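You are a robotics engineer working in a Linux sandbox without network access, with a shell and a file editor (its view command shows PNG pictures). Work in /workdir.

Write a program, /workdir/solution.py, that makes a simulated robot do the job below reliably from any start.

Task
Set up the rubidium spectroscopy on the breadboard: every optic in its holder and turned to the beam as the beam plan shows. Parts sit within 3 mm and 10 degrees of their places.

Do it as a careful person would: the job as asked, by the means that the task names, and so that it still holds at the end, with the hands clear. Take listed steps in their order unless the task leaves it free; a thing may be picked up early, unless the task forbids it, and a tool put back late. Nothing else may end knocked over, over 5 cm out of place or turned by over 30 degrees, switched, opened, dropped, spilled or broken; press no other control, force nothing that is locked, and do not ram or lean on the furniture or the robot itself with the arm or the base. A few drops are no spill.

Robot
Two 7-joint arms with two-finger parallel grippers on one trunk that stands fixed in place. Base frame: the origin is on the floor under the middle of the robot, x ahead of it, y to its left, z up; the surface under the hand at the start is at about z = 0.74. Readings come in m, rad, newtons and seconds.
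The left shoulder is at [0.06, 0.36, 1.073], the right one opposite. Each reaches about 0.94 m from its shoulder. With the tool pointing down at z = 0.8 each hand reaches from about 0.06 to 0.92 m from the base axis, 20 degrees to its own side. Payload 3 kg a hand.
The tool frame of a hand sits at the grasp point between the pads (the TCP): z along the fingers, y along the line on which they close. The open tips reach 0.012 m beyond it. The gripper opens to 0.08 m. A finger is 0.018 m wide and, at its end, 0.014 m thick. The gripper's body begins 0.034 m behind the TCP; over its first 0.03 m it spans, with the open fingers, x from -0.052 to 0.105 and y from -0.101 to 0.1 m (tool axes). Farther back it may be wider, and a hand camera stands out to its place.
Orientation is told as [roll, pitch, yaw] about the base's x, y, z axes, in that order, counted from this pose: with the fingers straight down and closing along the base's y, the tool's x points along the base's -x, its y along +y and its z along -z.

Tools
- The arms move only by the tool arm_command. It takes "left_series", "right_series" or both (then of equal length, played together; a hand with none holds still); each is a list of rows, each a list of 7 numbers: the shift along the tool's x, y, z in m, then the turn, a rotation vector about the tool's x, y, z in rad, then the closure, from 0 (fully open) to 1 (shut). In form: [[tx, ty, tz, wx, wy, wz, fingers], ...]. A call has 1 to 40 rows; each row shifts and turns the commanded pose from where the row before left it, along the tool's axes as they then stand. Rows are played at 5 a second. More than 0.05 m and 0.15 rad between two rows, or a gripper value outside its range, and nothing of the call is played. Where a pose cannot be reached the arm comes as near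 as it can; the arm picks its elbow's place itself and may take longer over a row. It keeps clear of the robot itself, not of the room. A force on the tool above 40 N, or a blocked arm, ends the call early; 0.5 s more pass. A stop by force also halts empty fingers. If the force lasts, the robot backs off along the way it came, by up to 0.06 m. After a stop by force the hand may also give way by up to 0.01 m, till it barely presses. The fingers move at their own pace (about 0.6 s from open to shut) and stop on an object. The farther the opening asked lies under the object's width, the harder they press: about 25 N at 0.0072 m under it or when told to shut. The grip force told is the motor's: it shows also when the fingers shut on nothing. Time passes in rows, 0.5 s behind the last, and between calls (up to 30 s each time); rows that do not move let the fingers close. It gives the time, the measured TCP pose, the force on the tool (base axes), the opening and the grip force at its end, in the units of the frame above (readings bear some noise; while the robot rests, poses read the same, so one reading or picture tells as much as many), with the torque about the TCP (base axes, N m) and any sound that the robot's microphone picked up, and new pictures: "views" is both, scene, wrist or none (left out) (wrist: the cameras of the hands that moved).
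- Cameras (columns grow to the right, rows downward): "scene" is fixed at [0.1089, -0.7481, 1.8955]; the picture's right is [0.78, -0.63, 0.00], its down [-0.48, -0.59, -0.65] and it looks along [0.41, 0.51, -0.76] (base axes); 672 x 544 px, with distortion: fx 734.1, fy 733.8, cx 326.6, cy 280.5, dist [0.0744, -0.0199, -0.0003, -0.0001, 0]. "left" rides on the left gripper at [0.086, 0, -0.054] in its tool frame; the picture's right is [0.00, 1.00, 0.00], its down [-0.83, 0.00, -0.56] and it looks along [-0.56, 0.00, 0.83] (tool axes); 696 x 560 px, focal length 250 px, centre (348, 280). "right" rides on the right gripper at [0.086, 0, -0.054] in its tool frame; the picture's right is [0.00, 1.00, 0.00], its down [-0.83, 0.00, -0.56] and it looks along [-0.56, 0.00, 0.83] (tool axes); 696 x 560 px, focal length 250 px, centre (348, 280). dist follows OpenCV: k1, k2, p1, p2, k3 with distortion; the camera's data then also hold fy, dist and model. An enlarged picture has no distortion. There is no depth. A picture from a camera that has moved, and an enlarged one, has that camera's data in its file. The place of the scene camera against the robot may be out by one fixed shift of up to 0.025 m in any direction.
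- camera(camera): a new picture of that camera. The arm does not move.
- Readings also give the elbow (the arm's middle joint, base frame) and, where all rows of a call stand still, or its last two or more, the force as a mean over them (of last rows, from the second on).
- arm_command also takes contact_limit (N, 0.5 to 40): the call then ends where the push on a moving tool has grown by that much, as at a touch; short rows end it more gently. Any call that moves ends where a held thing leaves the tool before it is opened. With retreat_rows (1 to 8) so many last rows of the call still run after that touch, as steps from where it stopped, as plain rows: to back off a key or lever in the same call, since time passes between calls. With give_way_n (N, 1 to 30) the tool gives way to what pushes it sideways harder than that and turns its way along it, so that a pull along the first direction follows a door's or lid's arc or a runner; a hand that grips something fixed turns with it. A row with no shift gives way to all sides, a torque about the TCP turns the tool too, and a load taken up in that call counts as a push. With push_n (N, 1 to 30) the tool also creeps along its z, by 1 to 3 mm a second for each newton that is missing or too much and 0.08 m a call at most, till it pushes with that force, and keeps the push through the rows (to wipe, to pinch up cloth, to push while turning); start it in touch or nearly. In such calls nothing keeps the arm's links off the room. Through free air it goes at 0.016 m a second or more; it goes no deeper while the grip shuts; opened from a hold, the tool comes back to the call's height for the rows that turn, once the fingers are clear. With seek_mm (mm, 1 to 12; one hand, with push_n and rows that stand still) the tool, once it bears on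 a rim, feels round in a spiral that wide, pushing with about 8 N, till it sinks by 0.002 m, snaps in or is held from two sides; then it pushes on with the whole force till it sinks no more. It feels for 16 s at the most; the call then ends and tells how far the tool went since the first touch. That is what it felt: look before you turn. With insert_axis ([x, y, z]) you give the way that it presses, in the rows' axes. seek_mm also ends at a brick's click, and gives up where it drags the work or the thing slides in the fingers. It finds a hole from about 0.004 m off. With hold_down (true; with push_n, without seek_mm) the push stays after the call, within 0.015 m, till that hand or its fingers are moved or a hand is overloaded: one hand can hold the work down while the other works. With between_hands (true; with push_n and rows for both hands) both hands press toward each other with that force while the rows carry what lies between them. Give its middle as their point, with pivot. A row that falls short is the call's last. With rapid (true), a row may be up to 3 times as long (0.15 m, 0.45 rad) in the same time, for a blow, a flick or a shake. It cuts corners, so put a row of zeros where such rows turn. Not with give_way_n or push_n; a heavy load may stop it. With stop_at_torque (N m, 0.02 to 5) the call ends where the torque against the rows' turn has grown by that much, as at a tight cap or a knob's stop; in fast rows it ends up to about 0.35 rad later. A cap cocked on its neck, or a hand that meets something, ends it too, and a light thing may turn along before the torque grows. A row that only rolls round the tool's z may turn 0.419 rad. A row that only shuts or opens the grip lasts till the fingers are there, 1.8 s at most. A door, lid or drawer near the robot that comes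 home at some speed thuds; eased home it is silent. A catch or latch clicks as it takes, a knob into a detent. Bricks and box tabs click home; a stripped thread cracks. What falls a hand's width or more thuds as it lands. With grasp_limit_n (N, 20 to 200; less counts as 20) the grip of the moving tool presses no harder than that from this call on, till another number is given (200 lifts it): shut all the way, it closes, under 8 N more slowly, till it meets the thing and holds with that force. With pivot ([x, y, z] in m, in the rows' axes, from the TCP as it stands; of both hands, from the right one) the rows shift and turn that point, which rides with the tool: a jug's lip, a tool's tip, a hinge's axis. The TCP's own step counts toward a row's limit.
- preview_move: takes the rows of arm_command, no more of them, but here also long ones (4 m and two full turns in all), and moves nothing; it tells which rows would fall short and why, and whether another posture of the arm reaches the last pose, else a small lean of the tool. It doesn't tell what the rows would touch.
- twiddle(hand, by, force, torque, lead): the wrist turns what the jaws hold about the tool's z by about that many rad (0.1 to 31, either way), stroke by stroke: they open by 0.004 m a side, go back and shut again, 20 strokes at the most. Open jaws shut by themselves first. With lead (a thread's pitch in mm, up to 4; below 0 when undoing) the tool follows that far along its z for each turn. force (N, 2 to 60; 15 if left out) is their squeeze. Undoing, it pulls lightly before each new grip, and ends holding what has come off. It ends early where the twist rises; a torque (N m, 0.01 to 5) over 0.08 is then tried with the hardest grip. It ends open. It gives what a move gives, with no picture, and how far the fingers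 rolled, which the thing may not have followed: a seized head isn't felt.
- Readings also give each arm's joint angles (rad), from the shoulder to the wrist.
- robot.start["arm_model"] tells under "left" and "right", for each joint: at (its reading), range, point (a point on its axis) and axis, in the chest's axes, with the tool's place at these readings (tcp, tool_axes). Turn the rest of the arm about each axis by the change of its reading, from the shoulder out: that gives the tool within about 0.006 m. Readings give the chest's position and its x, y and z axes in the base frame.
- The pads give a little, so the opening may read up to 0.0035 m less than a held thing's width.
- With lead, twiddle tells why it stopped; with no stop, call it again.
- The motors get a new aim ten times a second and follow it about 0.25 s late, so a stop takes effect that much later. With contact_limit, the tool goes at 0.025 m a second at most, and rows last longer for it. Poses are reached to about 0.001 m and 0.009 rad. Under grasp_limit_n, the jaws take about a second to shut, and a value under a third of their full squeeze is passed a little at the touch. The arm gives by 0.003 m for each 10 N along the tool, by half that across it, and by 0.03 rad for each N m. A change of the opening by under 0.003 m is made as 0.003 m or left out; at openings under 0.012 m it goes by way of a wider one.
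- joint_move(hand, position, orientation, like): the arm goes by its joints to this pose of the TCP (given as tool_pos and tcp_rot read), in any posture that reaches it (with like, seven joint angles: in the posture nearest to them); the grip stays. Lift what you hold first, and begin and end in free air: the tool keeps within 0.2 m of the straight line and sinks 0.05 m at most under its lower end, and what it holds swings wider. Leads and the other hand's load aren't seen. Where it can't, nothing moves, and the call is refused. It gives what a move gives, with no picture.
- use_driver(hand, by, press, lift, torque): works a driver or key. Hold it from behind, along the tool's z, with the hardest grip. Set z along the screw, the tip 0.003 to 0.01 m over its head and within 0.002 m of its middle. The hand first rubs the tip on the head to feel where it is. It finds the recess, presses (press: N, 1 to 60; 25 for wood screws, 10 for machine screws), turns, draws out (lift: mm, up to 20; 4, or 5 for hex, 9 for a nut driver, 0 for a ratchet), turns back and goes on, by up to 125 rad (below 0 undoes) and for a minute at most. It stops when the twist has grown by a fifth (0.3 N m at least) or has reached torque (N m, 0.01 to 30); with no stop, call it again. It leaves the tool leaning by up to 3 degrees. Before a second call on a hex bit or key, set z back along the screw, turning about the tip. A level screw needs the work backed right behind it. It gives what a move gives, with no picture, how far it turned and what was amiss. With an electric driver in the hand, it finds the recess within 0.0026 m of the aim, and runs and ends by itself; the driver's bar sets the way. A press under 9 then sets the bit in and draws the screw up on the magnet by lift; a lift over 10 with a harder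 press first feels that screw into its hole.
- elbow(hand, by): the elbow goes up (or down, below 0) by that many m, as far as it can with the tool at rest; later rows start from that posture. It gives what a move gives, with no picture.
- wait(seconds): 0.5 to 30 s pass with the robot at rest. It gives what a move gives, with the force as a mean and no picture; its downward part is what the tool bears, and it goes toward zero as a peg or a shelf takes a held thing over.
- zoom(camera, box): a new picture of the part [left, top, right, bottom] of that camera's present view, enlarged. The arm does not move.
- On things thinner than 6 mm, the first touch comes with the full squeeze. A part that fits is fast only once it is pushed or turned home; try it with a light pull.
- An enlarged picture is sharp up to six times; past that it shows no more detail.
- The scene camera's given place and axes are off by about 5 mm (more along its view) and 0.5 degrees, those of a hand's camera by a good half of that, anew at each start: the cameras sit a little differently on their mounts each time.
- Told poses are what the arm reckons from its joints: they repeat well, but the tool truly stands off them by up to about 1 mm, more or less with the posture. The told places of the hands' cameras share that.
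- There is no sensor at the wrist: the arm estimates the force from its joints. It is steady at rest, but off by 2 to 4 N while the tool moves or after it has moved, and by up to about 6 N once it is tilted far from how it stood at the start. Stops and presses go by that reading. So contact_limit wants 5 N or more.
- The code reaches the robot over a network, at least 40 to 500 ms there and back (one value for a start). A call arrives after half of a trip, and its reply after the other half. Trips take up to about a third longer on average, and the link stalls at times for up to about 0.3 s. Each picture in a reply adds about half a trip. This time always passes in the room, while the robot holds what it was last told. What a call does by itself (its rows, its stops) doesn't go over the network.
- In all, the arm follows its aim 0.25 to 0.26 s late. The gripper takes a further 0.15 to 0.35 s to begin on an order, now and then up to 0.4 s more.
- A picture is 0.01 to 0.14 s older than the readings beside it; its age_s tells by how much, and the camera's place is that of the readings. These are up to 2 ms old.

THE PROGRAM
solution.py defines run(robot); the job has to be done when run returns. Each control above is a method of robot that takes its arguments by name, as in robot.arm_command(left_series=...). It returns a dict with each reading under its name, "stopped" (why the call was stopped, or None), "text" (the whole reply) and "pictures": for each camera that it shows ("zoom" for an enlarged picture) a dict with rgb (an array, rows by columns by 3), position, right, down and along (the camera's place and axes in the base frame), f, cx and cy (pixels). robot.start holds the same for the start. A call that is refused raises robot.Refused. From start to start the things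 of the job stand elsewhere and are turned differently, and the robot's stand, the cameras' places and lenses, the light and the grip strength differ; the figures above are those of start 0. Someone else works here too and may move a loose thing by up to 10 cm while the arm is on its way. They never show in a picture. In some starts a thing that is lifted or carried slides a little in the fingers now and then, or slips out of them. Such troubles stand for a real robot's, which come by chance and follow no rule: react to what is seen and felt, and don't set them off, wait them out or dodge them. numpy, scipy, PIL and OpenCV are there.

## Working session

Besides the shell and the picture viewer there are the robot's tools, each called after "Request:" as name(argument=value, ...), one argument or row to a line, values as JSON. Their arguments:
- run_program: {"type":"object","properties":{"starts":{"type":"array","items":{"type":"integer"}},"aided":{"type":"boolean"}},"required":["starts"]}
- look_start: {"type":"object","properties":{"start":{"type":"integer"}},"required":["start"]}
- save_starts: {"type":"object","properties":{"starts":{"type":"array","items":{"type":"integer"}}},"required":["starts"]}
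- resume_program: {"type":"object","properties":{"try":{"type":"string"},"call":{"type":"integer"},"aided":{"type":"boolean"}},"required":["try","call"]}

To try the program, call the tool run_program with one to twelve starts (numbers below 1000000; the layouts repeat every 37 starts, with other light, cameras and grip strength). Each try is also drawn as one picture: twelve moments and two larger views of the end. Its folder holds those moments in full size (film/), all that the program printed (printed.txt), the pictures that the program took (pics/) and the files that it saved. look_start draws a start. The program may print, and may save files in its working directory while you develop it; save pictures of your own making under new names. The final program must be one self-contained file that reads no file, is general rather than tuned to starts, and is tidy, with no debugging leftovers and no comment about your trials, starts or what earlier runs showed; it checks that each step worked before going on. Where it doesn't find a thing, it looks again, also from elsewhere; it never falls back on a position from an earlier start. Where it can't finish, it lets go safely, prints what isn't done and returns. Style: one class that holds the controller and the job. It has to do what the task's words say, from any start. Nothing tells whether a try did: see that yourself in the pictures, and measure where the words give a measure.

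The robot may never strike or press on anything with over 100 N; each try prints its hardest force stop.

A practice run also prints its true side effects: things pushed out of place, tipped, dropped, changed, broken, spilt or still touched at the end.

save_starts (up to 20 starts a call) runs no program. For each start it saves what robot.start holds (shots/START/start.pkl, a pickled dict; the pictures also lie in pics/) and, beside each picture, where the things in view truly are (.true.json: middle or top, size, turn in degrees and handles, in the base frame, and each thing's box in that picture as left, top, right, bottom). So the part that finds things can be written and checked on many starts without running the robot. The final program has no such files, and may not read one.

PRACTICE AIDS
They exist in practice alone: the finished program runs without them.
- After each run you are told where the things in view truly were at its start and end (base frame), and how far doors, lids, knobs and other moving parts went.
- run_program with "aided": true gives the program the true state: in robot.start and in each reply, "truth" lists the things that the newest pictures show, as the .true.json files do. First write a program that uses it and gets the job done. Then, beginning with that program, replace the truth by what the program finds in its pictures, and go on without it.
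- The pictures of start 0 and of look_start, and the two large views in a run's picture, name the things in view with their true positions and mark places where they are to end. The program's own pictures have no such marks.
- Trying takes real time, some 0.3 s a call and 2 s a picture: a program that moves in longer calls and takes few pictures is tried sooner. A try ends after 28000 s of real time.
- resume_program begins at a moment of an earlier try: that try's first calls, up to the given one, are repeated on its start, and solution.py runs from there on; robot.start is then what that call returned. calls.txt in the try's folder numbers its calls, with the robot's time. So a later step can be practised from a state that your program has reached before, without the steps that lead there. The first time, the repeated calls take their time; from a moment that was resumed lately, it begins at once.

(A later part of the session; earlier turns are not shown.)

```bash
cd /workdir && ls dev runs && cat dev/geo.py
```

```text
dev:
base.py
cal.py
fit.py
geo.py
m1.py
m2.py
m3.py
m4.py
m5.py
m6.py
m7.py
m8.py
m9.py
models.py
sheet.py
show.py

runs:
002_start1
003_start0
004_start0
005_start0
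006_start0
007_start0
007_start1
007_start10
007_start11
007_start2
007_start3
007_start4
007_start5
007_start6
007_start7
007_start8
007_start9
import cv2
import numpy as np
from types import SimpleNamespace as Record
from scipy.spatial import ConvexHull
from scipy.spatial.transform import Rotation

MM = 0.001
X, Y, Z = np.eye(3)


def unit(v):
    return v / np.maximum(np.linalg.norm(v, axis=-1, keepdims=True), 1e-12)


def turn(vector):
    return Rotation.from_rotvec(vector).as_matrix()


def turn_of(matrix):
    return Rotation.from_matrix(matrix).as_rotvec()


def frame(position=(0, 0, 0), axes=np.eye(3)):
    pose = np.eye(4)
    pose[:3, :3], pose[:3, 3] = axes, position
    return pose


def inverse(pose):
    return frame(-pose[:3, :3].T @ pose[:3, 3], pose[:3, :3].T)


def carry(pose, points):
    return points @ pose[:3, :3].T + pose[:3, 3]


def solid(corners, tone=None):
    """A convex body, from its corners in mm."""
    hull = ConvexHull(np.asarray(corners, float) * MM)
    corners = hull.points
    planes = hull.equations[np.unique(hull.equations.round(5) + 0.0, axis=0, return_index=True)[1]]
    edges, skin = [], []
    for k, triangle in enumerate(hull.simplices):
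        for side, other in enumerate(hull.neighbors[k]):
            if other > k and hull.equations[k, :3] @ hull.equations[other, :3] < 0.9999:
                a, b = corners[np.delete(triangle, side)]
                length = np.linalg.norm(b - a)
                count = int(np.clip(np.ceil(length / 0.003), 1, 40))
                edges += [[*(a + (b - a) * (i + 0.5) / count), *unit(b - a), *hull.equations[k, :3],
                           *hull.equations[other, :3], length / count] for i in range(count)]
    triangles = corners[hull.simplices]
    areas = np.linalg.norm(np.cross(triangles[:, 1] - triangles[:, 0], triangles[:, 2] - triangles[:, 0]), axis=1)
    count = int(np.clip(hull.area / 0.003 ** 2, 12, 1500))
    which = np.searchsorted(np.cumsum(areas) / areas.sum(), (np.arange(count) + 0.5) / count)
    weights = np.random.default_rng(0).dirichlet(np.ones(3), count)
    skin = np.c_[np.einsum('ni,nij->nj', weights, triangles[which]), hull.equations[which, :3]]
    return Record(corners=corners, planes=planes, edges=np.array(edges), skin=skin, tone=tone)


def box(centre, size, tone=None, chamfer=0.0):
    signs = np.array([[i, j, k] for i in (-1, 1) for j in (-1, 1) for k in (-1, 1)])
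    halves = np.array(size) / 2 - chamfer * (1 - np.eye(3)[:3 if chamfer else 1])
    return solid(np.concatenate([signs * half for half in halves]) + centre, tone)


def rod(centre, axis, diameter, length, tone=None, sides=24):
    angles = (np.arange(sides) + 0.5) * 2 * np.pi / sides
    u, v = np.roll(axis, 1), np.roll(axis, 2)
    ring = (np.outer(np.cos(angles), u) + np.outer(np.sin(angles), v)) * diameter / 2
    return solid(np.concatenate([ring + axis * length / 2, ring - axis * length / 2]) + centre, tone)


def shape(*solids):
    """Several solids as one rigid body."""
    most = max(len(s.planes) for s in solids)
    corners = np.concatenate([s.corners for s in solids])
    centre = (corners.min(0) + corners.max(0)) / 2
    return Record(solids=solids, corners=corners, centre=centre,
                  radius=np.linalg.norm(corners - centre, axis=1).max(),
                  planes=np.array([np.resize(s.planes, (most, 4)) for s in solids]),
                  opaque=np.array([s.tone != 'glass' for s in solids]),
                  edges=np.concatenate([s.edges for s in solids]),
                  edge_owner=np.concatenate([np.full(len(s.edges), k) for k, s in enumerate(solids)]),
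                  skin=np.concatenate([s.skin for s in solids]),
                  skin_owner=np.concatenate([np.full(len(s.skin), k) for k, s in enumerate(solids)]))


def crossed(planes, points, eye):
    """For each point and solid: does the solid lie between the point and the eye?"""
    start = planes[..., :3] @ points.T + planes[..., 3:]
    end = (planes[..., :3] @ eye + planes[..., 3])[..., None]
    with np.errstate(divide='ignore', invalid='ignore'):
        at = start / (start - end)
    enter = np.where(start > 0, np.where(end > 0, 1, at), 0).max(1)
    leave = np.where((start <= 0) & (end > 0), at, 1).min(1)
    return leave - enter > 2e-3


def outline(body, eye, most=400):
    """The visible edges of a body: points, the directions across them, and which are silhouettes."""
    edges = body.edges
    ray = eye - edges[:, :3]
    first, second = (ray * edges[:, 6:9]).sum(1) > 0, (ray * edges[:, 9:12]).sum(1) > 0
    rim = first != second
    crease = first & second & ((edges[:, 6:9] * edges[:, 9:12]).sum(1) < 0.8)
    keep = np.flatnonzero(rim | crease)
    length = np.cumsum(edges[keep, 12] * np.linalg.norm(np.cross(edges[keep, 3:6], unit(ray[keep])), axis=1))
    keep = keep[np.unique(np.searchsorted(length, (np.arange(most) + 0.5) / most * length[-1]))]
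    hidden = crossed(body.planes, edges[keep, :3], eye) & body.opaque[:, None]
    hidden[body.edge_owner[keep], np.arange(len(keep))] = False
    keep = keep[~hidden.any(0)]
    across = unit(np.cross(edges[keep, 3:6], ray[keep]))
    across *= np.sign((across * (edges[keep, 6:9] + edges[keep, 9:12])).sum(1))[:, None]
    return edges[keep, :3], across, rim[keep], body.edge_owner[keep]


def project(view, points):
    """Pixels and depths of base-frame points in a picture."""
    local = (points - view.pose[:3, 3]) @ view.pose[:3, :3]
    depth = np.maximum(local[..., 2], 1e-3)
    return local[..., :2] / depth[..., None] * view.f + view.centre, depth


def sample(image, pixels, border=0):
    flat = pixels.reshape(-1, 2).astype(np.float32)
    grid = np.resize(flat, (len(flat) // 1024 + 1, 1024, 2))
    values = cv2.remap(image, grid, None, cv2.INTER_LINEAR, borderValue=border)
    return values.reshape(-1, *image.shape[2:])[:len(flat)].reshape(pixels.shape[:-1] + image.shape[2:])
```

```bash
cd /workdir && cat dev/fit.py dev/models.py dev/cal.py
```

```text
from geo import *
def prep(v):
    if not hasattr(v,'log'): v.log=cv2.GaussianBlur(np.log(v.rgb.astype(np.float32)+14),(0,0),0.9)
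def contour(body,pose,view,most=400):
    pts,across,rim,owner=outline(body,carry(inverse(pose),view.pose[:3,3]),most)
    pts=carry(pose,pts); across=across@pose[:3,:3].T
    px,dep=project(view,pts); n=unit(project(view,pts+across*1e-4)[0]-px)
    return pts,across,px,n,dep,rim,owner
def edges_at(view,px,n,dep,sigma):
    spread=np.maximum(sigma*view.f/dep,0.8); w=int(np.ceil(2.5*np.median(spread)))+2
    d=np.arange(-w,w+1.0)
    prof=sample(view.log,px[:,None]+n[:,None]*d[:,None],np.nan)
    g=np.nan_to_num(np.linalg.norm(prof[:,2:]-prof[:,:-2],axis=2))
    a,b,c=g[:,:-2],g[:,1:-1],g[:,2:]
    peak=(b>a)&(b>=c); at=d[2:-2]+0.5*(a-c)/np.minimum(a-2*b+c,-1e-6)*peak
    wt=peak*b**2/(b**2+0.15**2)*np.exp(-0.5*(at/spread[:,None])**2)
    tot=wt.sum(1)
    return (wt*at).sum(1)/(tot+1e-9), tot/(tot+0.3)
def refine(body,pose,views,slack=(.01,.01,.01,.3,.3,.3),scales=(3,3,2,2,1.2,1.2,.7,.7,.4,.4,.3)):
    x=np.zeros(6); c0=carry(pose,body.centre); P=pose
    for s in scales:
        H=np.diag(1/np.array(slack)**2); g=-H@x; c=c0+x[:3]
        for v in views:
            prep(v); pts,ac,px,n,dep,rim,_=contour(body,P,v)
            off,w=edges_at(v,px,n,dep,s*MM)
            per=((project(v,pts+ac*1e-4)[0]-px)*n).sum(1)/1e-4
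            J=np.c_[ac,np.cross(pts-c,ac)]; w=w*np.where(rim,1,0.5)/(s*MM+dep/v.f)**2*0.2
            H+=J.T@(J*w[:,None]); g+=J.T@(w*off/per)
        x+=np.linalg.solve(H,g)*1.3
        P=frame(c0+x[:3],turn(x[3:]))@frame(-c0)@pose
    return P
def draw(body,pose,v,im=None,col=(0,255,0),k=1):
    im=cv2.resize(np.uint8(255*(v.rgb/255)**0.65),None,fx=k,fy=k,interpolation=cv2.INTER_CUBIC) if im is None else im
    _,_,px,n,_,rim,_=contour(body,pose,v,3000)
    for p,r in zip(px,rim): cv2.circle(im,tuple(np.round(((p+.5)*k-.5)*16).astype(int)),16,col if r else (255,0,255),-1,cv2.LINE_AA,4)
    return im
from geo import *
POST = rod((0, 0, 19), Z, 12.6, 38, 'steel')


def ring(tone, diameter, *more):
    return shape(rod((0, 0, 57), Y, diameter, 12, tone, 32), rod((0, 0, 57), Y, 24, 12.6, 'inset'), POST, *more)


SHAPES = {
    'collimator': shape(box((0, 0, 55), (30, 14, 34), 'red', 1.8), rod((0, -17.4, 57), Y, 16, 20.8, 'brass'),
                        rod((0, 12.4, 57), Y, 7.5, 10.8, 'steel', 8), POST),
    'iris': ring('silver', 38, rod((0, 0, 80), Z, 3.5, 8, 'steel', 8)),
    'mirror': shape(box((0, 2, 57), (38, 10, 38), 'black', 1.8), box((0, -7.7, 57), (36, 6.6, 36), 'black', 1.3),
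                    rod((0, -11.4, 57), Y, 29, 1, 'steel'),
                    *[rod((-s, 18.4, 57 + s), Y, 12.5, 7.4, 'steel', 10) for s in (-12, 12)],
                    *[rod((-s, 11, 57 + s), Y, 5, 8, 'brass', 8) for s in (-12, 12)], POST),
    'dump': shape(rod((0, 4, 57.3), Y, 22, 24, 'grey'), rod((0, -10, 57.3), Y, 21.6, 3.6, 'steel'),
                  *[rod((0, y, 57.3), Y, 27, 2, 'grey') for y in (1, 6, 11)], box((0, 0, 43), (12, 12, 10), 'grey'), POST),
    'blue waveplate': ring('blue', 37.4), 'yellow waveplate': ring('yellow', 37.4), 'lens': ring('green', 37.6),
    'cube': shape(box((0, 0, 42), (34, 34, 8), 'teal', 1.8), box((0, 0, 56.3), (20, 20, 20.6), 'glass'),
                  solid([[s + t, s - t, z] for s in (-9.6, 9.6) for t in (-1, 1) for z in (66.2, 66.8)], 'black'), POST),
    'cell': shape(*[rod((x, 0, 0), X, 25, 14.4, 'copper') for x in (-27.2, 27.2)], rod((0, 0, 0), X, 24.6, 40, 'glass')),
    'filter': shape(box((0, 0, 56), (36, 10, 36), 'purple', 1.8), box((0, 0, 56), (24, 10.6, 24), 'inset'), POST),
    'photodiode': shape(box((0, 0, 58.3), (32, 24, 40.6), 'orange', 2.8), rod((0, -16.3, 57), Y, 22, 8.6, 'steel'),
                        rod((0, 2, 84), Z, 9.4, 11, 'steel', 12), POST),
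}
NAMES={'rubidium vapour cell':'cell','mirror mount':'mirror','green lens holder':'lens','red beam collimator':'collimator','beam dump':'dump','orange photodiode':'photodiode','white iris':'iris','purple filter holder':'filter','splitter cube':'cube','blue waveplate':'blue waveplate','yellow waveplate':'yellow waveplate'}
import pickle,sys
sys.path.insert(0,'/workdir/dev')
from geo import *
from base import rpy
from scipy.optimize import least_squares
def load(run):
    out=[]
    for d in pickle.load(open(f'/workdir/runs/{run}/log.pkl','rb')):
        for k,p in d['pictures'].items():
            s=d['state']; hand=min(('left','right'),key=lambda h:np.linalg.norm(np.array(s[h+'_tool_pos'])-p['position']))
            A=np.array([p['right'],p['down'],p['along']]).T; u,_,vt=np.linalg.svd(A)
            told=frame(p['position'],u@vt)
            out.append(Record(rgb=p['rgb'],told=told,pose=told,f=p['f'],centre=np.array([p['cx'],p['cy']])-0.5,hand=hand,tag=d['tag'],state=s,truth=d.get('truth')))
    return out
DOTS=np.array([[(i-4.5)*25,(j-8.5)*25,0] for i in range(10) for j in range(18) if not(i in(0,9) and j in(0,17))])*MM
def dots(view,board,reach=7):
    res=0.5; n=int((reach+8)/res); g=np.arange(-n,n+1)*res*MM
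    off=np.stack([*np.meshgrid(g,g,indexing='ij'),np.zeros((len(g),len(g)))],-1)
    px,dep=project(view,carry(board,DOTS)); ok=(px>20).all(1)&(px<[676,540 if view.f>300 else 340]).all(1)
    ok&=view.f/dep*np.abs(unit(carry(board,DOTS)-view.pose[:3,3])[:,2])>500
    grey=np.log(view.rgb.astype(np.float32).mean(2)+8)
    out=[]
    for d in DOTS[ok]:
        p=sample(grey,project(view,carry(board,d+off))[0])
        r=cv2.GaussianBlur(p,(0,0),3/res)-cv2.GaussianBlur(p,(0,0),1.2/res)
        m=int(reach/res); w=r[n-m:n+m+1,n-m:n+m+1]; i,j=np.unravel_index(w.argmax(),w.shape)
        if min(i,j)==0 or max(i,j)==2*m or w.max()<0.1: continue
        i+=n-m;j+=n-m
        ring=p[i-15:i+16,j-15:j+16][np.hypot(*np.mgrid[-15:16,-15:16]).round()==14]
        if ring.std()>0.12: continue
        di=0.5*(r[i-1,j]-r[i+1,j])/(r[i-1,j]-2*r[i,j]+r[i+1,j]);dj=0.5*(r[i,j-1]-r[i,j+1])/(r[i,j-1]-2*r[i,j]+r[i,j+1])
        out.append([*d,*project(view,carry(board,d+np.array([i+di-n,j+dj-n,0])*res*MM))[0]])
    return np.array(out).reshape(-1,5)
def tw(x): return frame(x[:3],turn(x[3:6]))
def calibrate(V,board,zfree=True):
    x=np.zeros(16)
    for it in range(3):
        B=board@frame(x[12:15],turn(Z*x[15]))
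        F=[(v,dots(v,B,9 if it==0 else 4)) for v in V]; F=[(v,d) for v,d in F if len(d)>=5]
        def res(x):
            B=board@frame(x[12:15],turn(Z*x[15])); r=[]
            for v in V: v.pose=v.told@tw(x[:6] if v.hand=='left' else x[6:12])
            for v,d in F:
                px,dep=project(v,carry(B,d[:,:3])); r.append(((px-d[:,3:])*dep[:,None]/v.f/MM).ravel()/np.sqrt(max(len(d)/10,1)))
            return np.concatenate(r+[x[:3]/0.005,x[6:9]/0.005,[x[14]/(0.01 if zfree else 0.0001)]])
        s=least_squares(res,x,loss='soft_l1',f_scale=0.3,x_scale=0.001); x=s.x; res(x)
    B=board@frame(x[12:15],turn(Z*x[15]))
    print('left',(x[:6]*1e3).round(1),'right',(x[6:12]*1e3).round(1),'board',B[:3,3].round(4),turn_of(B[:3,:3]).round(4))
    return B,F
if __name__=='__main__':
    V=load('004_start0')+load('005_start0')[6:11]
    B,F=calibrate(V,frame([0.635,-0.039,0.753]))
    for v,d in F:
        px,dep=project(v,carry(B,d[:,:3])); e=(px-d[:,3:])*dep[:,None]/v.f/MM
        print(v.hand[0],len(d),np.median(e,0).round(2),(1.48*np.median(abs(e-np.median(e,0)),0)).round(2),end=' | ')
    pickle.dump((V,B),open('out/cal0.pkl','wb'))
```

```bash
cd /workdir && cat solution.py && cat dev/sheet.py dev/show.py && cat runs/007_start*/printed.txt | head -100
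```

```text
import numpy as np, pickle, time
from scipy.spatial.transform import Rotation as Rot
R0=np.diag([-1.,1.,-1.])
def rz(a): return Rot.from_rotvec([0,0,a]).as_matrix()
def ry(a): return Rot.from_rotvec([0,a,0]).as_matrix()
def rx(a): return Rot.from_rotvec([a,0,0]).as_matrix()
def rpy(v): return rz(v[2])@ry(v[1])@rx(v[0])@R0
CAM=np.array([0.086,0,-0.054])
class Bot:
    def __init__(s,robot):
        s.robot=robot; s.r=robot.start; s.log=[]
        s.cmd={h:s.pose(h) for h in('left','right')}; s.grip={'left':0.,'right':0.}
    def pose(s,h): return np.array(s.r[h+'_tool_pos']),rpy(s.r[h+'_tcp_rot'])
    def note(s,r,tag):
        if 'left_tool_pos' in r: s.r=r
        d={k:v for k,v in r.items() if k!='pictures'}; d['tag']=tag; d['state']={k:v for k,v in s.r.items() if k not in('pictures','text','truth','arm_model')}
        d['pictures']=r.get('pictures',{})
        s.log.append(d); return r
    def rows(s,h,p,R,step=0.045,turn=0.14):
        p0,Ra=s.cmd[h]
        w=Rot.from_matrix(Ra.T@R).as_rotvec()
        n=max(1,int(np.ceil(max(np.linalg.norm(p-p0)/step,np.linalg.norm(w)/turn))))
        out=[];Rc=Ra
        for i in range(n):
            out.append([*(Rc.T@(p-p0)/n),*(w/n),s.grip[h]]); Rc=Rc@Rot.from_rotvec(w/n).as_matrix()
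        return [[float(x) for x in r] for r in out]
    def move(s,h,p,R,step=0.045,turn=0.14,tag='move',hold=0,**kw):
        p=np.array(p,float)
        rows=s.rows(h,p,R,step,turn)+[[0,0,0,0,0,0,s.grip[h]]]*hold
        while rows:
            r=s.note(s.robot.arm_command(**{h+'_series':rows[:40]},views='none',**kw),tag); rows=rows[40:]
            if r['stopped']: print('STOP',r['stopped']); break
        q,Q=s.pose(h)
        e=np.linalg.norm(q-p); a=np.linalg.norm(Rot.from_matrix(Q.T@R).as_rotvec())
        print(tag,h,np.round(p,4),'err mm',np.round((q-p)*1e3,1),'rad',round(a,4),'F',r[h+'_contact_force'],'gap',r[h+'_finger_gap'],'t',r['clock'])
        s.cmd[h]=(p,R) if (e<0.003 and a<0.02 and not r['stopped']) else (q,Q)
        return r
    def campose(s,h):
        p,R=s.pose(h); a=np.arctan2(0.563,0.8265)
        A=np.array([[0,1,0],[-np.cos(a),0,-np.sin(a)],[-np.sin(a),0,np.cos(a)]])
        return p+R@CAM,A@R.T
    def zoom_at(s,h,pt,mag,tag):
        c,A=s.campose(h); v=A@(np.array(pt)-c); u=348+250.2*v[0]/v[2]; w=280+250.2*v[1]/v[2]
        hw,hh=348/mag,280/mag
        u=min(max(u,hw),696-hw); w=min(max(w,hh),560-hh)
        return s.note(s.robot.zoom(camera=h,box=[int(round(x)) for x in(u-hw,w-hh,u+hw,w+hh)]),tag)
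    def shot(s,h,tag): return s.note(s.robot.camera(camera=h),tag)
    def save(s): pickle.dump(s.log,open('log.pkl','wb'))
import cv2
def run(robot):
    b=Bot(robot)
    T=[t for t in robot.start['truth'] if t['name']=='post stand']
    # coarse board from red lines
    xs=np.arange(0.3,1.0,0.002); ys=np.arange(-0.5,0.5,0.002); acc=0
    G=np.stack([*np.meshgrid(xs,ys,indexing='ij'),np.full((len(xs),len(ys)),0.753)],-1)
    for h in('left','right'):
        p=robot.start['pictures'][h]; v=(G-p['position'])@np.array([p['right'],p['down'],p['along']]).T
        uv=(v[...,:2]/v[...,2:]*p['f']+[p['cx'],p['cy']]-0.5).astype(np.float32); c=p['rgb'].astype(np.float32)
        red=np.clip((c[...,0]-c[...,1:].max(2))/(c[...,0]+10),0,0.4); m=cv2.remap(red,uv,None,1); acc=acc+cv2.GaussianBlur(m,(0,0),1.2)-cv2.GaussianBlur(m,(0,0),4)
    best=[]
    for a in np.radians(np.arange(-20,21,1)):
        t=np.zeros((201,221),np.float32)
        for s in(((95,0),(95,185)),((95,185),(0,185)),((0,185),(0,-185)),((55,65),(-78,65)),((-78,65),(-78,-105))):
            q=[(rz(a)[:2,:2]@np.array(e)/2+[100,110])[::-1] for e in s]; cv2.line(t,*[tuple(np.round(e).astype(int)) for e in q],1,1)
        r=cv2.filter2D(acc.astype(np.float32),-1,t); i,j=np.unravel_index(r.argmax(),r.shape); best.append((r.max(),xs[i],ys[j],a))
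    _,bx,by,a=max(best); print('board',max(best),[t['centre'] for t in T])
    b.log.append({'board':(bx,by,a),'truth':robot.start['truth'],'pictures':{}})
    try:
        b.move('left',[0.35,0.6,1.15],R0)
        for h,s in(('right',-1),('left',1)):
            for dx,dy,yaw in((-0.22,0.42,0),(-0.22,0.12,0),(0,0.12,0),(0,0.10,80),(0,0.42,0),(0,0.52,-80),(0,0.24,-80)):
                R=rz(np.radians(s*yaw))@R0
                b.move(h,np.array([bx+dx,by+s*dy,1.02])-R@CAM,R,hold=1); b.shot(h,'survey')
            b.move(h,[0.35,0.6*s,1.15],R0)
    finally:
        for d in b.log:
            for p in d['pictures'].values(): p['rgb']=cv2.imencode('.png',p['rgb'])[1]
        b.save(); print('.'*2500)
import numpy as np, cv2
def sheet(ims,cols,scale=1.0,name='out/a.png'):
    ims=[cv2.resize(i,None,fx=scale,fy=scale,interpolation=cv2.INTER_AREA) if scale!=1 else i for i in ims]
    H=max(i.shape[0] for i in ims);W=max(i.shape[1] for i in ims)
    rows=(len(ims)+cols-1)//cols
    o=np.zeros((rows*H,cols*W,3),np.uint8)
    for k,i in enumerate(ims):
        if i.ndim==2: i=np.dstack([i]*3)
        o[k//cols*H:k//cols*H+i.shape[0],k%cols*W:k%cols*W+i.shape[1]]=i
    cv2.imwrite(name,o[:,:,::-1])
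import pickle,sys;sys.path.insert(0,'/workdir/dev')
from sheet import *
L=pickle.load(open(sys.argv[1]+'/log.pkl','rb'))
P=[(d['tag'],list(d['pictures'].values())[0]) for d in L if d['pictures']]
idx=[int(x) for x in sys.argv[2].split(',')]
crop=len(sys.argv)>5
sheet([P[i][1]['rgb'][:,int(sys.argv[5]):696-int(sys.argv[5])] if crop else P[i][1]['rgb'] for i in idx],int(sys.argv[3]),float(sys.argv[4]))
board (np.float32(60.77789), np.float64(0.6340000000000003), np.float64(-0.03799999999999959), np.float64(0.0)) [[0.599, 0.276, 0.755], [0.628, -0.372, 0.755]]
move left [0.35 0.6  1.15] err mm [-0.5  0.2 -0.9] rad 0.002 F [-1.0, 0.2, -0.9] gap 0.0801 t 3.8
move right [ 0.5   -0.458  0.966] err mm [-0.4 -0.9 -0.4] rad 0.002 F [0.4, -0.6, -0.1] gap 0.0801 t 5.7
move right [ 0.5   -0.158  0.966] err mm [-0.7  0.1 -0.2] rad 0.002 F [-1.2, -0.7, 0.8] gap 0.0801 t 8.1
move right [ 0.72  -0.158  0.966] err mm [-0.7 -0.5 -0.7] rad 0.002 F [0.4, -0.5, -0.6] gap 0.0801 t 10.3
move right [ 0.6489 -0.2227  0.966 ] err mm [-0.7 -0.2 -0.3] rad 0.0033 F [-0.1, -0.6, 0.2] gap 0.0801 t 13.3
move right [ 0.72  -0.458  0.966] err mm [-0.5 -0.9 -0.1] rad 0.0054 F [0.5, -1.0, 0.8] gap 0.0801 t 16.4
move right [ 0.6489 -0.4733  0.966 ] err mm [-0.7 -0.1  0.1] rad 0.0042 F [0.5, 0.3, 0.3] gap 0.0801 t 19.4
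move right [ 0.6489 -0.1933  0.966 ] err mm [-0.2  0.   0.1] rad 0.0017 F [0.5, -0.5, 0.3] gap 0.0801 t 22.0
move right [ 0.35 -0.6   1.15] err mm [-1.1  0.  -0.3] rad 0.0075 F [1.1, 0.7, -0.5] gap 0.0801 t 25.2
move left [0.5   0.382 0.966] err mm [ 0.1  0.1 -1. ] rad 0.002 F [0.1, 0.3, 0.2] gap 0.0801 t 27.7
move left [0.5   0.082 0.966] err mm [-0.  -0.2 -0.8] rad 0.0 F [-1.9, 1.6, -1.1] gap 0.0801 t 30.3
move left [0.72  0.082 0.966] err mm [-0.2  0.8 -1. ] rad 0.002 F [-1.3, 0.4, -1.0] gap 0.0801 t 32.3
move left [0.6489 0.1467 0.966 ] err mm [ 0.2  0.3 -1.2] rad 0.0033 F [0.6, -0.6, -0.6] gap 0.0801 t 35.4
move left [0.72  0.382 0.966] err mm [-0.   1.  -0.7] rad 0.0067 F [-1.7, -0.5, 0.0] gap 0.0801 t 38.4
move left [0.6489 0.3973 0.966 ] err mm [-0.2  0.9 -1. ] rad 0.0058 F [-0.4, 0.5, 0.9] gap 0.0801 t 41.5
move left [0.6489 0.1173 0.966 ] err mm [-0.4 -0.6 -0.7] rad 0.0026 F [-1.7, 1.8, -0.9] gap 0.0801 t 43.9
move left [0.35 0.6  1.15] err mm [ 0.3  0.3 -2. ] rad 0.0042 F [-0.2, -0.2, -3.5] gap 0.0801 t 47.5
.....................................................................................................................................................................................................................................................................................................................................................................................................................................................................................................................................................................................................................................................................................................................................................................................................................................................................................................................................................................................................................................................................................................................................................................................................................................................................................................................................................................................................................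...............................................................................................................................................................................................................................................................................................................................................................................................................................................................................................................................................................................................................................................................................................................................................................................................................................................................................................................................................................................................................................................................................................................................................................................
board (np.float32(54.01888), np.float64(0.5880000000000003), np.float64(-0.08799999999999963), np.float64(0.0)) [[0.554, 0.233, 0.755], [0.556, -0.444, 0.755]]
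move left [0.35 0.6  1.15] err mm [ 0.1  0.5 -0.1] rad 0.0028 F [-2.6, -1.9, -1.6] gap 0.0801 t 4.0
move right [ 0.454 -0.508  0.966] err mm [-0.2 -0.2 -0.2] rad 0.001 F [-0.6, 0.8, -0.4] gap 0.0801 t 6.2
move right [ 0.454 -0.208  0.966] err mm [ 0.1  0.4 -0.1] rad 0.002 F [-2.7, -0.6, 0.2] gap 0.0801 t 9.1
move right [ 0.674 -0.208  0.966] err mm [ 0.7  0.1 -0.5] rad 0.002 F [-1.1, 0.8, -0.4] gap 0.0801 t 11.5
move right [ 0.6029 -0.2727  0.966 ] err mm [ 0.7 -0.   0.6] rad 0.0031 F [-1.0, -0.6, -0.8] gap 0.0801 t 15.0
move right [ 0.674 -0.508  0.966] err mm [-0.  -0.3 -0.1] rad 0.0028 F [-2.0, 2.7, -1.1] gap 0.0801 t 18.5
move right [ 0.6029 -0.5233  0.966 ] err mm [ 0.5  0.1 -0.6] rad 0.0035 F [-0.8, 1.4, 0.1] gap 0.0801 t 21.9
move right [ 0.6029 -0.2433  0.966 ] err mm [0.5 0.7 0. ] rad 0.004 F [-1.7, 1.9, -1.0] gap 0.0801 t 24.8
move right [ 0.35 -0.6   1.15] err mm [ 0.   0.3 -0.5] rad 0.0088 F [-0.6, 3.6, -1.3] gap 0.0801 t 28.3
move left [0.454 0.332 0.966] err mm [-0.2  0.1 -0.2] rad 0.002 F [1.3, -1.4, -0.6] gap 0.0801 t 30.9
move left [0.454 0.032 0.966] err mm [-0.1 -0.5 -0.6] rad 0.0 F [-0.4, 1.0, -1.0] gap 0.0801 t 33.9
move left [0.674 0.032 0.966] err mm [-0.1 -0.7 -0.3] rad 0.0028 F [-1.1, -0.7, -0.3] gap 0.0801 t 36.3
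move left [0.6029 0.0967 0.966 ] err mm [0.5 0.1 0.2] rad 0.0043 F [1.0, -3.1, -2.0] gap 0.0801 t 39.8
move left [0.674 0.332 0.966] err mm [ 0.2  0.3 -0.6] rad 0.0041 F [0.5, 0.6, -1.9] gap 0.0801 t 43.2
move left [0.6029 0.3473 0.966 ] err mm [ 0.1 -0.  -0.2] rad 0.0026 F [0.5, -0.9, -0.9] gap 0.0801 t 46.7
move left [0.6029 0.0673 0.966 ] err mm [ 0.4 -0.2 -0.4] rad 0.0029 F [0.3, 0.0, 2.7] gap 0.0801 t 49.6
move left [0.35 0.6  1.15] err mm [ 0.8  0.7 -1.2] rad 0.0087 F [1.7, -0.7, 0.4] gap 0.0801 t 53.7
..............................................................................................................................................................................................................................................................................................................................................................................................................................................................................................................................................................................................................................................................................................................................................................................................................................................................................................................................................................................................................................................................................................................................................................................................................................................................................................................................................................................................................................................................................................................................................................................................................................................................................................................................................................................................................................................................................................................................................................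......................................................................................................................................................................................................................................................................................................................................................................................................................................................................................................................................................................................................................................
board (np.float32(40.388874), np.float64(0.6340000000000003), np.float64(-0.03599999999999959), np.float64(0.0)) [[0.679, -0.338, 0.755], [0.631, 0.33, 0.755]]
move left [0.35 0.6  1.15] err mm [-0.2  0.  -0.5] rad 0.0049 F [1.3, -0.5, 1.9] gap 0.08 t 3.6
move right [ 0.5   -0.456  0.966] err mm [-0.7 -0.4 -0.2] rad 0.0 F [0.2, 0.2, -0.4] gap 0.08 t 5.2
move right [ 0.5   -0.156  0.966] err mm [0.2 0.4 0. ] rad 0.002 F [0.2, 0.1, 1.2] gap 0.08 t 7.7
move right [ 0.72  -0.156  0.966] err mm [ 0.8 -0.6  0.3] rad 0.002 F [-1.8, 0.7, 2.1] gap 0.08 t 9.7
move right [ 0.6489 -0.2207  0.966 ] err mm [0.3 0.1 0.3] rad 0.004 F [2.5, 0.2, -0.7] gap 0.08 t 12.7
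move right [ 0.72  -0.456  0.966] err mm [-0.7 -0.4  0.3] rad 0.0064 F [1.2, -0.1, 1.6] gap 0.08 t 15.8
move right [ 0.6489 -0.4713  0.966 ] err mm [-0.1 -0.6  0.5] rad 0.003 F [0.6, -0.1, -0.4] gap 0.08 t 18.8
move right [ 0.6489 -0.1913  0.966 ] err mm [0.8 0.  0. ] rad 0.002 F [1.4, -0.2, -1.2] gap 0.08 t 21.4
move right [ 0.35 -0.6   1.15] err mm [-1.1  0.6  0. ] rad 0.0108 F [-0.9, 1.9, 1.6] gap 0.08 t 24.5
move left [0.5   0.384 0.966] err mm [ 1.3 -0.3 -0.7] rad 0.0041 F [-1.8, 0.4, -0.6] gap 0.08 t 26.9
move left [0.5   0.084 0.966] err mm [ 0.7 -0.8 -0.1] rad 0.0036 F [-0.5, 0.1, 1.5] gap 0.08 t 29.5
move left [0.72  0.084 0.966] err mm [ 1.1 -0.5 -0.3] rad 0.0036 F [0.7, 2.4, 1.1] gap 0.08 t 31.4
move left [0.6489 0.1487 0.966 ] err mm [ 1.7 -0.7  0.1] rad 0.0055 F [-1.9, -0.5, -0.7] gap 0.08 t 34.4
move left [0.72  0.384 0.966] err mm [ 0.8 -0.  -0.2] rad 0.0 F [-1.4, -0.1, 2.5] gap 0.08 t 37.4
move left [0.6489 0.3993 0.966 ] err mm [ 0.9 -0.4 -0.4] rad 0.0036 F [-0.2, 0.6, 0.3] gap 0.08 t 40.4
move left [0.6489 0.1193 0.966 ] err mm [ 1.4 -0.6 -0.1] rad 0.0032 F [-0.6, 0.4, -0.1] gap 0.08 t 42.9
move left [0.35 0.6  1.15] err mm [ 0.9  0.3 -1.5] rad 0.0101 F [0.7, -0.8, 1.3] gap 0.08 t 46.5
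................................................................................................................................................................................................................................................................................................................................................................................................................................................................................................................................................................................................................................................................................................................................................................................................................................................................................................................................................................................................................................................................................................................................................................................................................................................................................................................................................................................................................................................................................................................................................................................................................................................................................................................................................................................................................................................................................................................................................................................................................................................................................................................................................................................................................................................................................................................................................................................................................................................................................................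....................................................................................................
board (np.float32(30.024347), np.float64(0.6880000000000004), np.float64(0.07400000000000051), np.float64(0.017453292519943295)) [[0.7, -0.247, 0.755], [0.67, 0.371, 0.755]]
move left [0.35 0.6  1.15] err mm [ 0.5 -0.5  0.5] rad 0.0 F [0.3, -2.2, -0.3] gap 0.0799 t 4.0
move right [ 0.554 -0.346  0.966] err mm [-0.1 -0.3  0.6] rad 0.002 F [-0.6, 1.2, -1.3] gap 0.0799 t 5.5
move right [ 0.554 -0.046  0.966] err mm [-0.2  0.2  0.4] rad 0.0028 F [0.5, -0.2, 0.1] gap 0.0799 t 8.0
move right [ 0.774 -0.046  0.966] err mm [-0.5 -0.  -0.5] rad 0.0036 F [-0.1, 0.8, -0.6] gap 0.0799 t 9.9
move right [ 0.7029 -0.1107  0.966 ] err mm [0.2 0.4 0.3] rad 0.0036 F [-0.2, 0.9, -0.4] gap 0.0799 t 12.8
move right [ 0.774 -0.346  0.966] err mm [ 0.4 -0.3  0.6] rad 0.0041 F [-0.6, -0.6, 0.2] gap 0.0799 t 15.9
move right [ 0.7029 -0.3613  0.966 ] err mm [-0.2  0.   0.2] rad 0.0003 F [-0.6, 0.3, 0.2] gap 0.0799 t 18.8
move right [ 0.7029 -0.0813  0.966 ] err mm [0.3 0.6 0.1] rad 0.0028 F [-0.1, -0.7, 0.1] gap 0.0799 t 21.2
move right [ 0.35 -0.6   1.15] err mm [-0.2 -0.4  1. ] rad 0.0054 F [0.2, 0.9, -0.3] gap 0.0799 t 24.9
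move left [0.554 0.494 0.966] err mm [-0.6 -0.5 -0.7] rad 0.002 F [0.0, -1.2, -1.7] gap 0.0799 t 27.2
move left [0.554 0.194 0.966] err mm [-0.6 -0.7 -0.4] rad 0.002 F [1.4, 0.1, -0.5] gap 0.0799 t 30.3
move left [0.774 0.194 0.966] err mm [-1.2  0.5 -0.7] rad 0.003 F [2.6, -1.2, -1.4] gap 0.0799 t 32.2
move left [0.7029 0.2587 0.966 ] err mm [-1.3  0.3  0.4] rad 0.002 F [1.8, -0.1, 0.1] gap 0.0799 t 35.0
move left [0.774 0.494 0.966] err mm [-1.2  0.3 -0.4] rad 0.0036 F [1.8, -1.6, 0.4] gap 0.0799 t 38.1
move left [0.7029 0.5093 0.966 ] err mm [-0.5  0.6 -0.6] rad 0.002 F [1.4, -1.0, -1.6] gap 0.0799 t 41.0
move left [0.7029 0.2293 0.966 ] err mm [-0.6  0.3 -0.3] rad 0.002 F [-0.7, 0.1, 0.1] gap 0.0799 t 43.4
move left [0.35 0.6  1.15] err mm [0.  0.1 0.7] rad 0.002 F [0.5, -0.9, -0.4] gap 0.0799 t 47.5
................................................................................................................................................................................................................................................................................................................................................................................................................................................................................................................................................................................................................................................................................................................................................................................................................................................................................................................................................................................................................................................................................................................................................................................................................................................................................................................................................................................................................................................................................................................................................................................................................................................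....................................................................................................................................................................................................................................................................................................................................................................................................................................................................................................................................................................................................................................................................................................................................................................................................................................................................................................................................................
board (np.float32(42.11859), np.float64(0.5860000000000003), np.float64(-0.03999999999999959), np.float64(0.0)) [[0.575, 0.282, 0.755], [0.557, -0.363, 0.755]]
move left [0.35 0.6  1.15] err mm [-0.2 -0.4  0.1] rad 0.0073 F [0.7, -2.4, -0.5] gap 0.08 t 3.9
move right [ 0.452 -0.46   0.966] err mm [-0.4 -1.  -0.1] rad 0.002 F [0.9, -0.3, 0.9] gap 0.08 t 5.2
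move right [ 0.452 -0.16   0.966] err mm [-0.1  0.4 -0.3] rad 0.0 F [-0.3, -1.0, 0.8] gap 0.08 t 7.7
move right [ 0.672 -0.16   0.966] err mm [-0.3 -0.9 -0.6] rad 0.002 F [1.0, -0.9, 0.2] gap 0.08 t 9.6
move right [ 0.6009 -0.2247  0.966 ] err mm [ 0.3 -0.5 -0.1] rad 0.002 F [1.4, -0.4, 0.5] gap 0.08 t 12.5
move right [ 0.672 -0.46   0.966] err mm [-0.3 -0.7  0. ] rad 0.0036 F [-0.6, 0.2, -0.4] gap 0.08 t 15.6
move right [ 0.6009 -0.4753  0.966 ] err mm [-0.5 -0.6  0.8] rad 0.0045 F [0.6, -1.7, 0.9] gap 0.08 t 18.5
move right [ 0.6009 -0.1953  0.966 ] err mm [-0.  -0.1  0. ] rad 0.0045 F [0.1, -1.1, 0.7] gap 0.08 t 20.8
move right [ 0.35 -0.6   1.15] err mm [-0.6 -0.4 -0.2] rad 0.002 F [0.1, -0.2, -0.4] gap 0.08 t 24.0
move left [0.452 0.38  0.966] err mm [ 0.4 -0.3 -0.5] rad 0.0045 F [-0.1, 0.1, -0.4] gap 0.08 t 26.2
move left [0.452 0.08  0.966] err mm [ 0.2 -0.4 -0.2] rad 0.0022 F [1.0, 0.6, -1.0] gap 0.08 t 28.5
move left [0.672 0.08  0.966] err mm [ 0.1 -0.2 -0.3] rad 0.0041 F [1.5, -1.0, 1.0] gap 0.08 t 30.4
move left [0.6009 0.1447 0.966 ] err mm [ 0.3 -0.5  0.4] rad 0.0048 F [1.3, -1.4, -0.6] gap 0.08 t 33.3
move left [0.672 0.38  0.966] err mm [ 0.2  0.2 -0.6] rad 0.0042 F [0.4, -0.6, -0.5] gap 0.08 t 36.2
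move left [0.6009 0.3953 0.966 ] err mm [ 0.9 -0.4  0.4] rad 0.0026 F [1.1, 0.0, 0.8] gap 0.08 t 39.1
move left [0.6009 0.1153 0.966 ] err mm [ 0.1 -0.5 -0.4] rad 0.0003 F [-0.7, -1.3, 0.2] gap 0.08 t 41.5
move left [0.35 0.6  1.15] err mm [ 0.5 -0.3  0.9] rad 0.0064 F [0.5, -0.5, -1.6] gap 0.08 t 44.8
................................................................................................................................................................................................................................................................................................................................................................................................................................................................................................................................................................................................................................................................................................................................................................................................................................................................................................................................................................................................................................................................................................................................................................................................................................................................................................................................................................................................................................................................................................................................................................................................................................................................................................................................................................................................................................................................................................................................................................................................................................................................................................................................................................................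....................................................................................................................................................................................................................................................................................................................................................................................................................
board (np.float32(30.751215), np.float64(0.6860000000000004), np.float64(-0.09199999999999964), np.float64(0.017453292519943295)) [[0.645, 0.225, 0.755], [0.692, -0.454, 0.755]]
move left [0.35 0.6  1.15] err mm [-0.3 -0.8 -0.3] rad 0.0045 F [-0.1, -0.4, -1.6] gap 0.0799 t 3.4
move right [ 0.552 -0.512  0.966] err mm [-0.5 -0.2  0.1] rad 0.0 F [-0.4, 2.0, 0.4] gap 0.0799 t 5.7
move right [ 0.552 -0.212  0.966] err mm [-0.5  0.5  0.1] rad 0.002 F [-0.6, -0.7, -0.2] gap 0.0799 t 8.1
move right [ 0.772 -0.212  0.966] err mm [-0.7 -0.7  0.3] rad 0.002 F [-0.7, 0.0, -0.6] gap 0.0799 t 10.1
```

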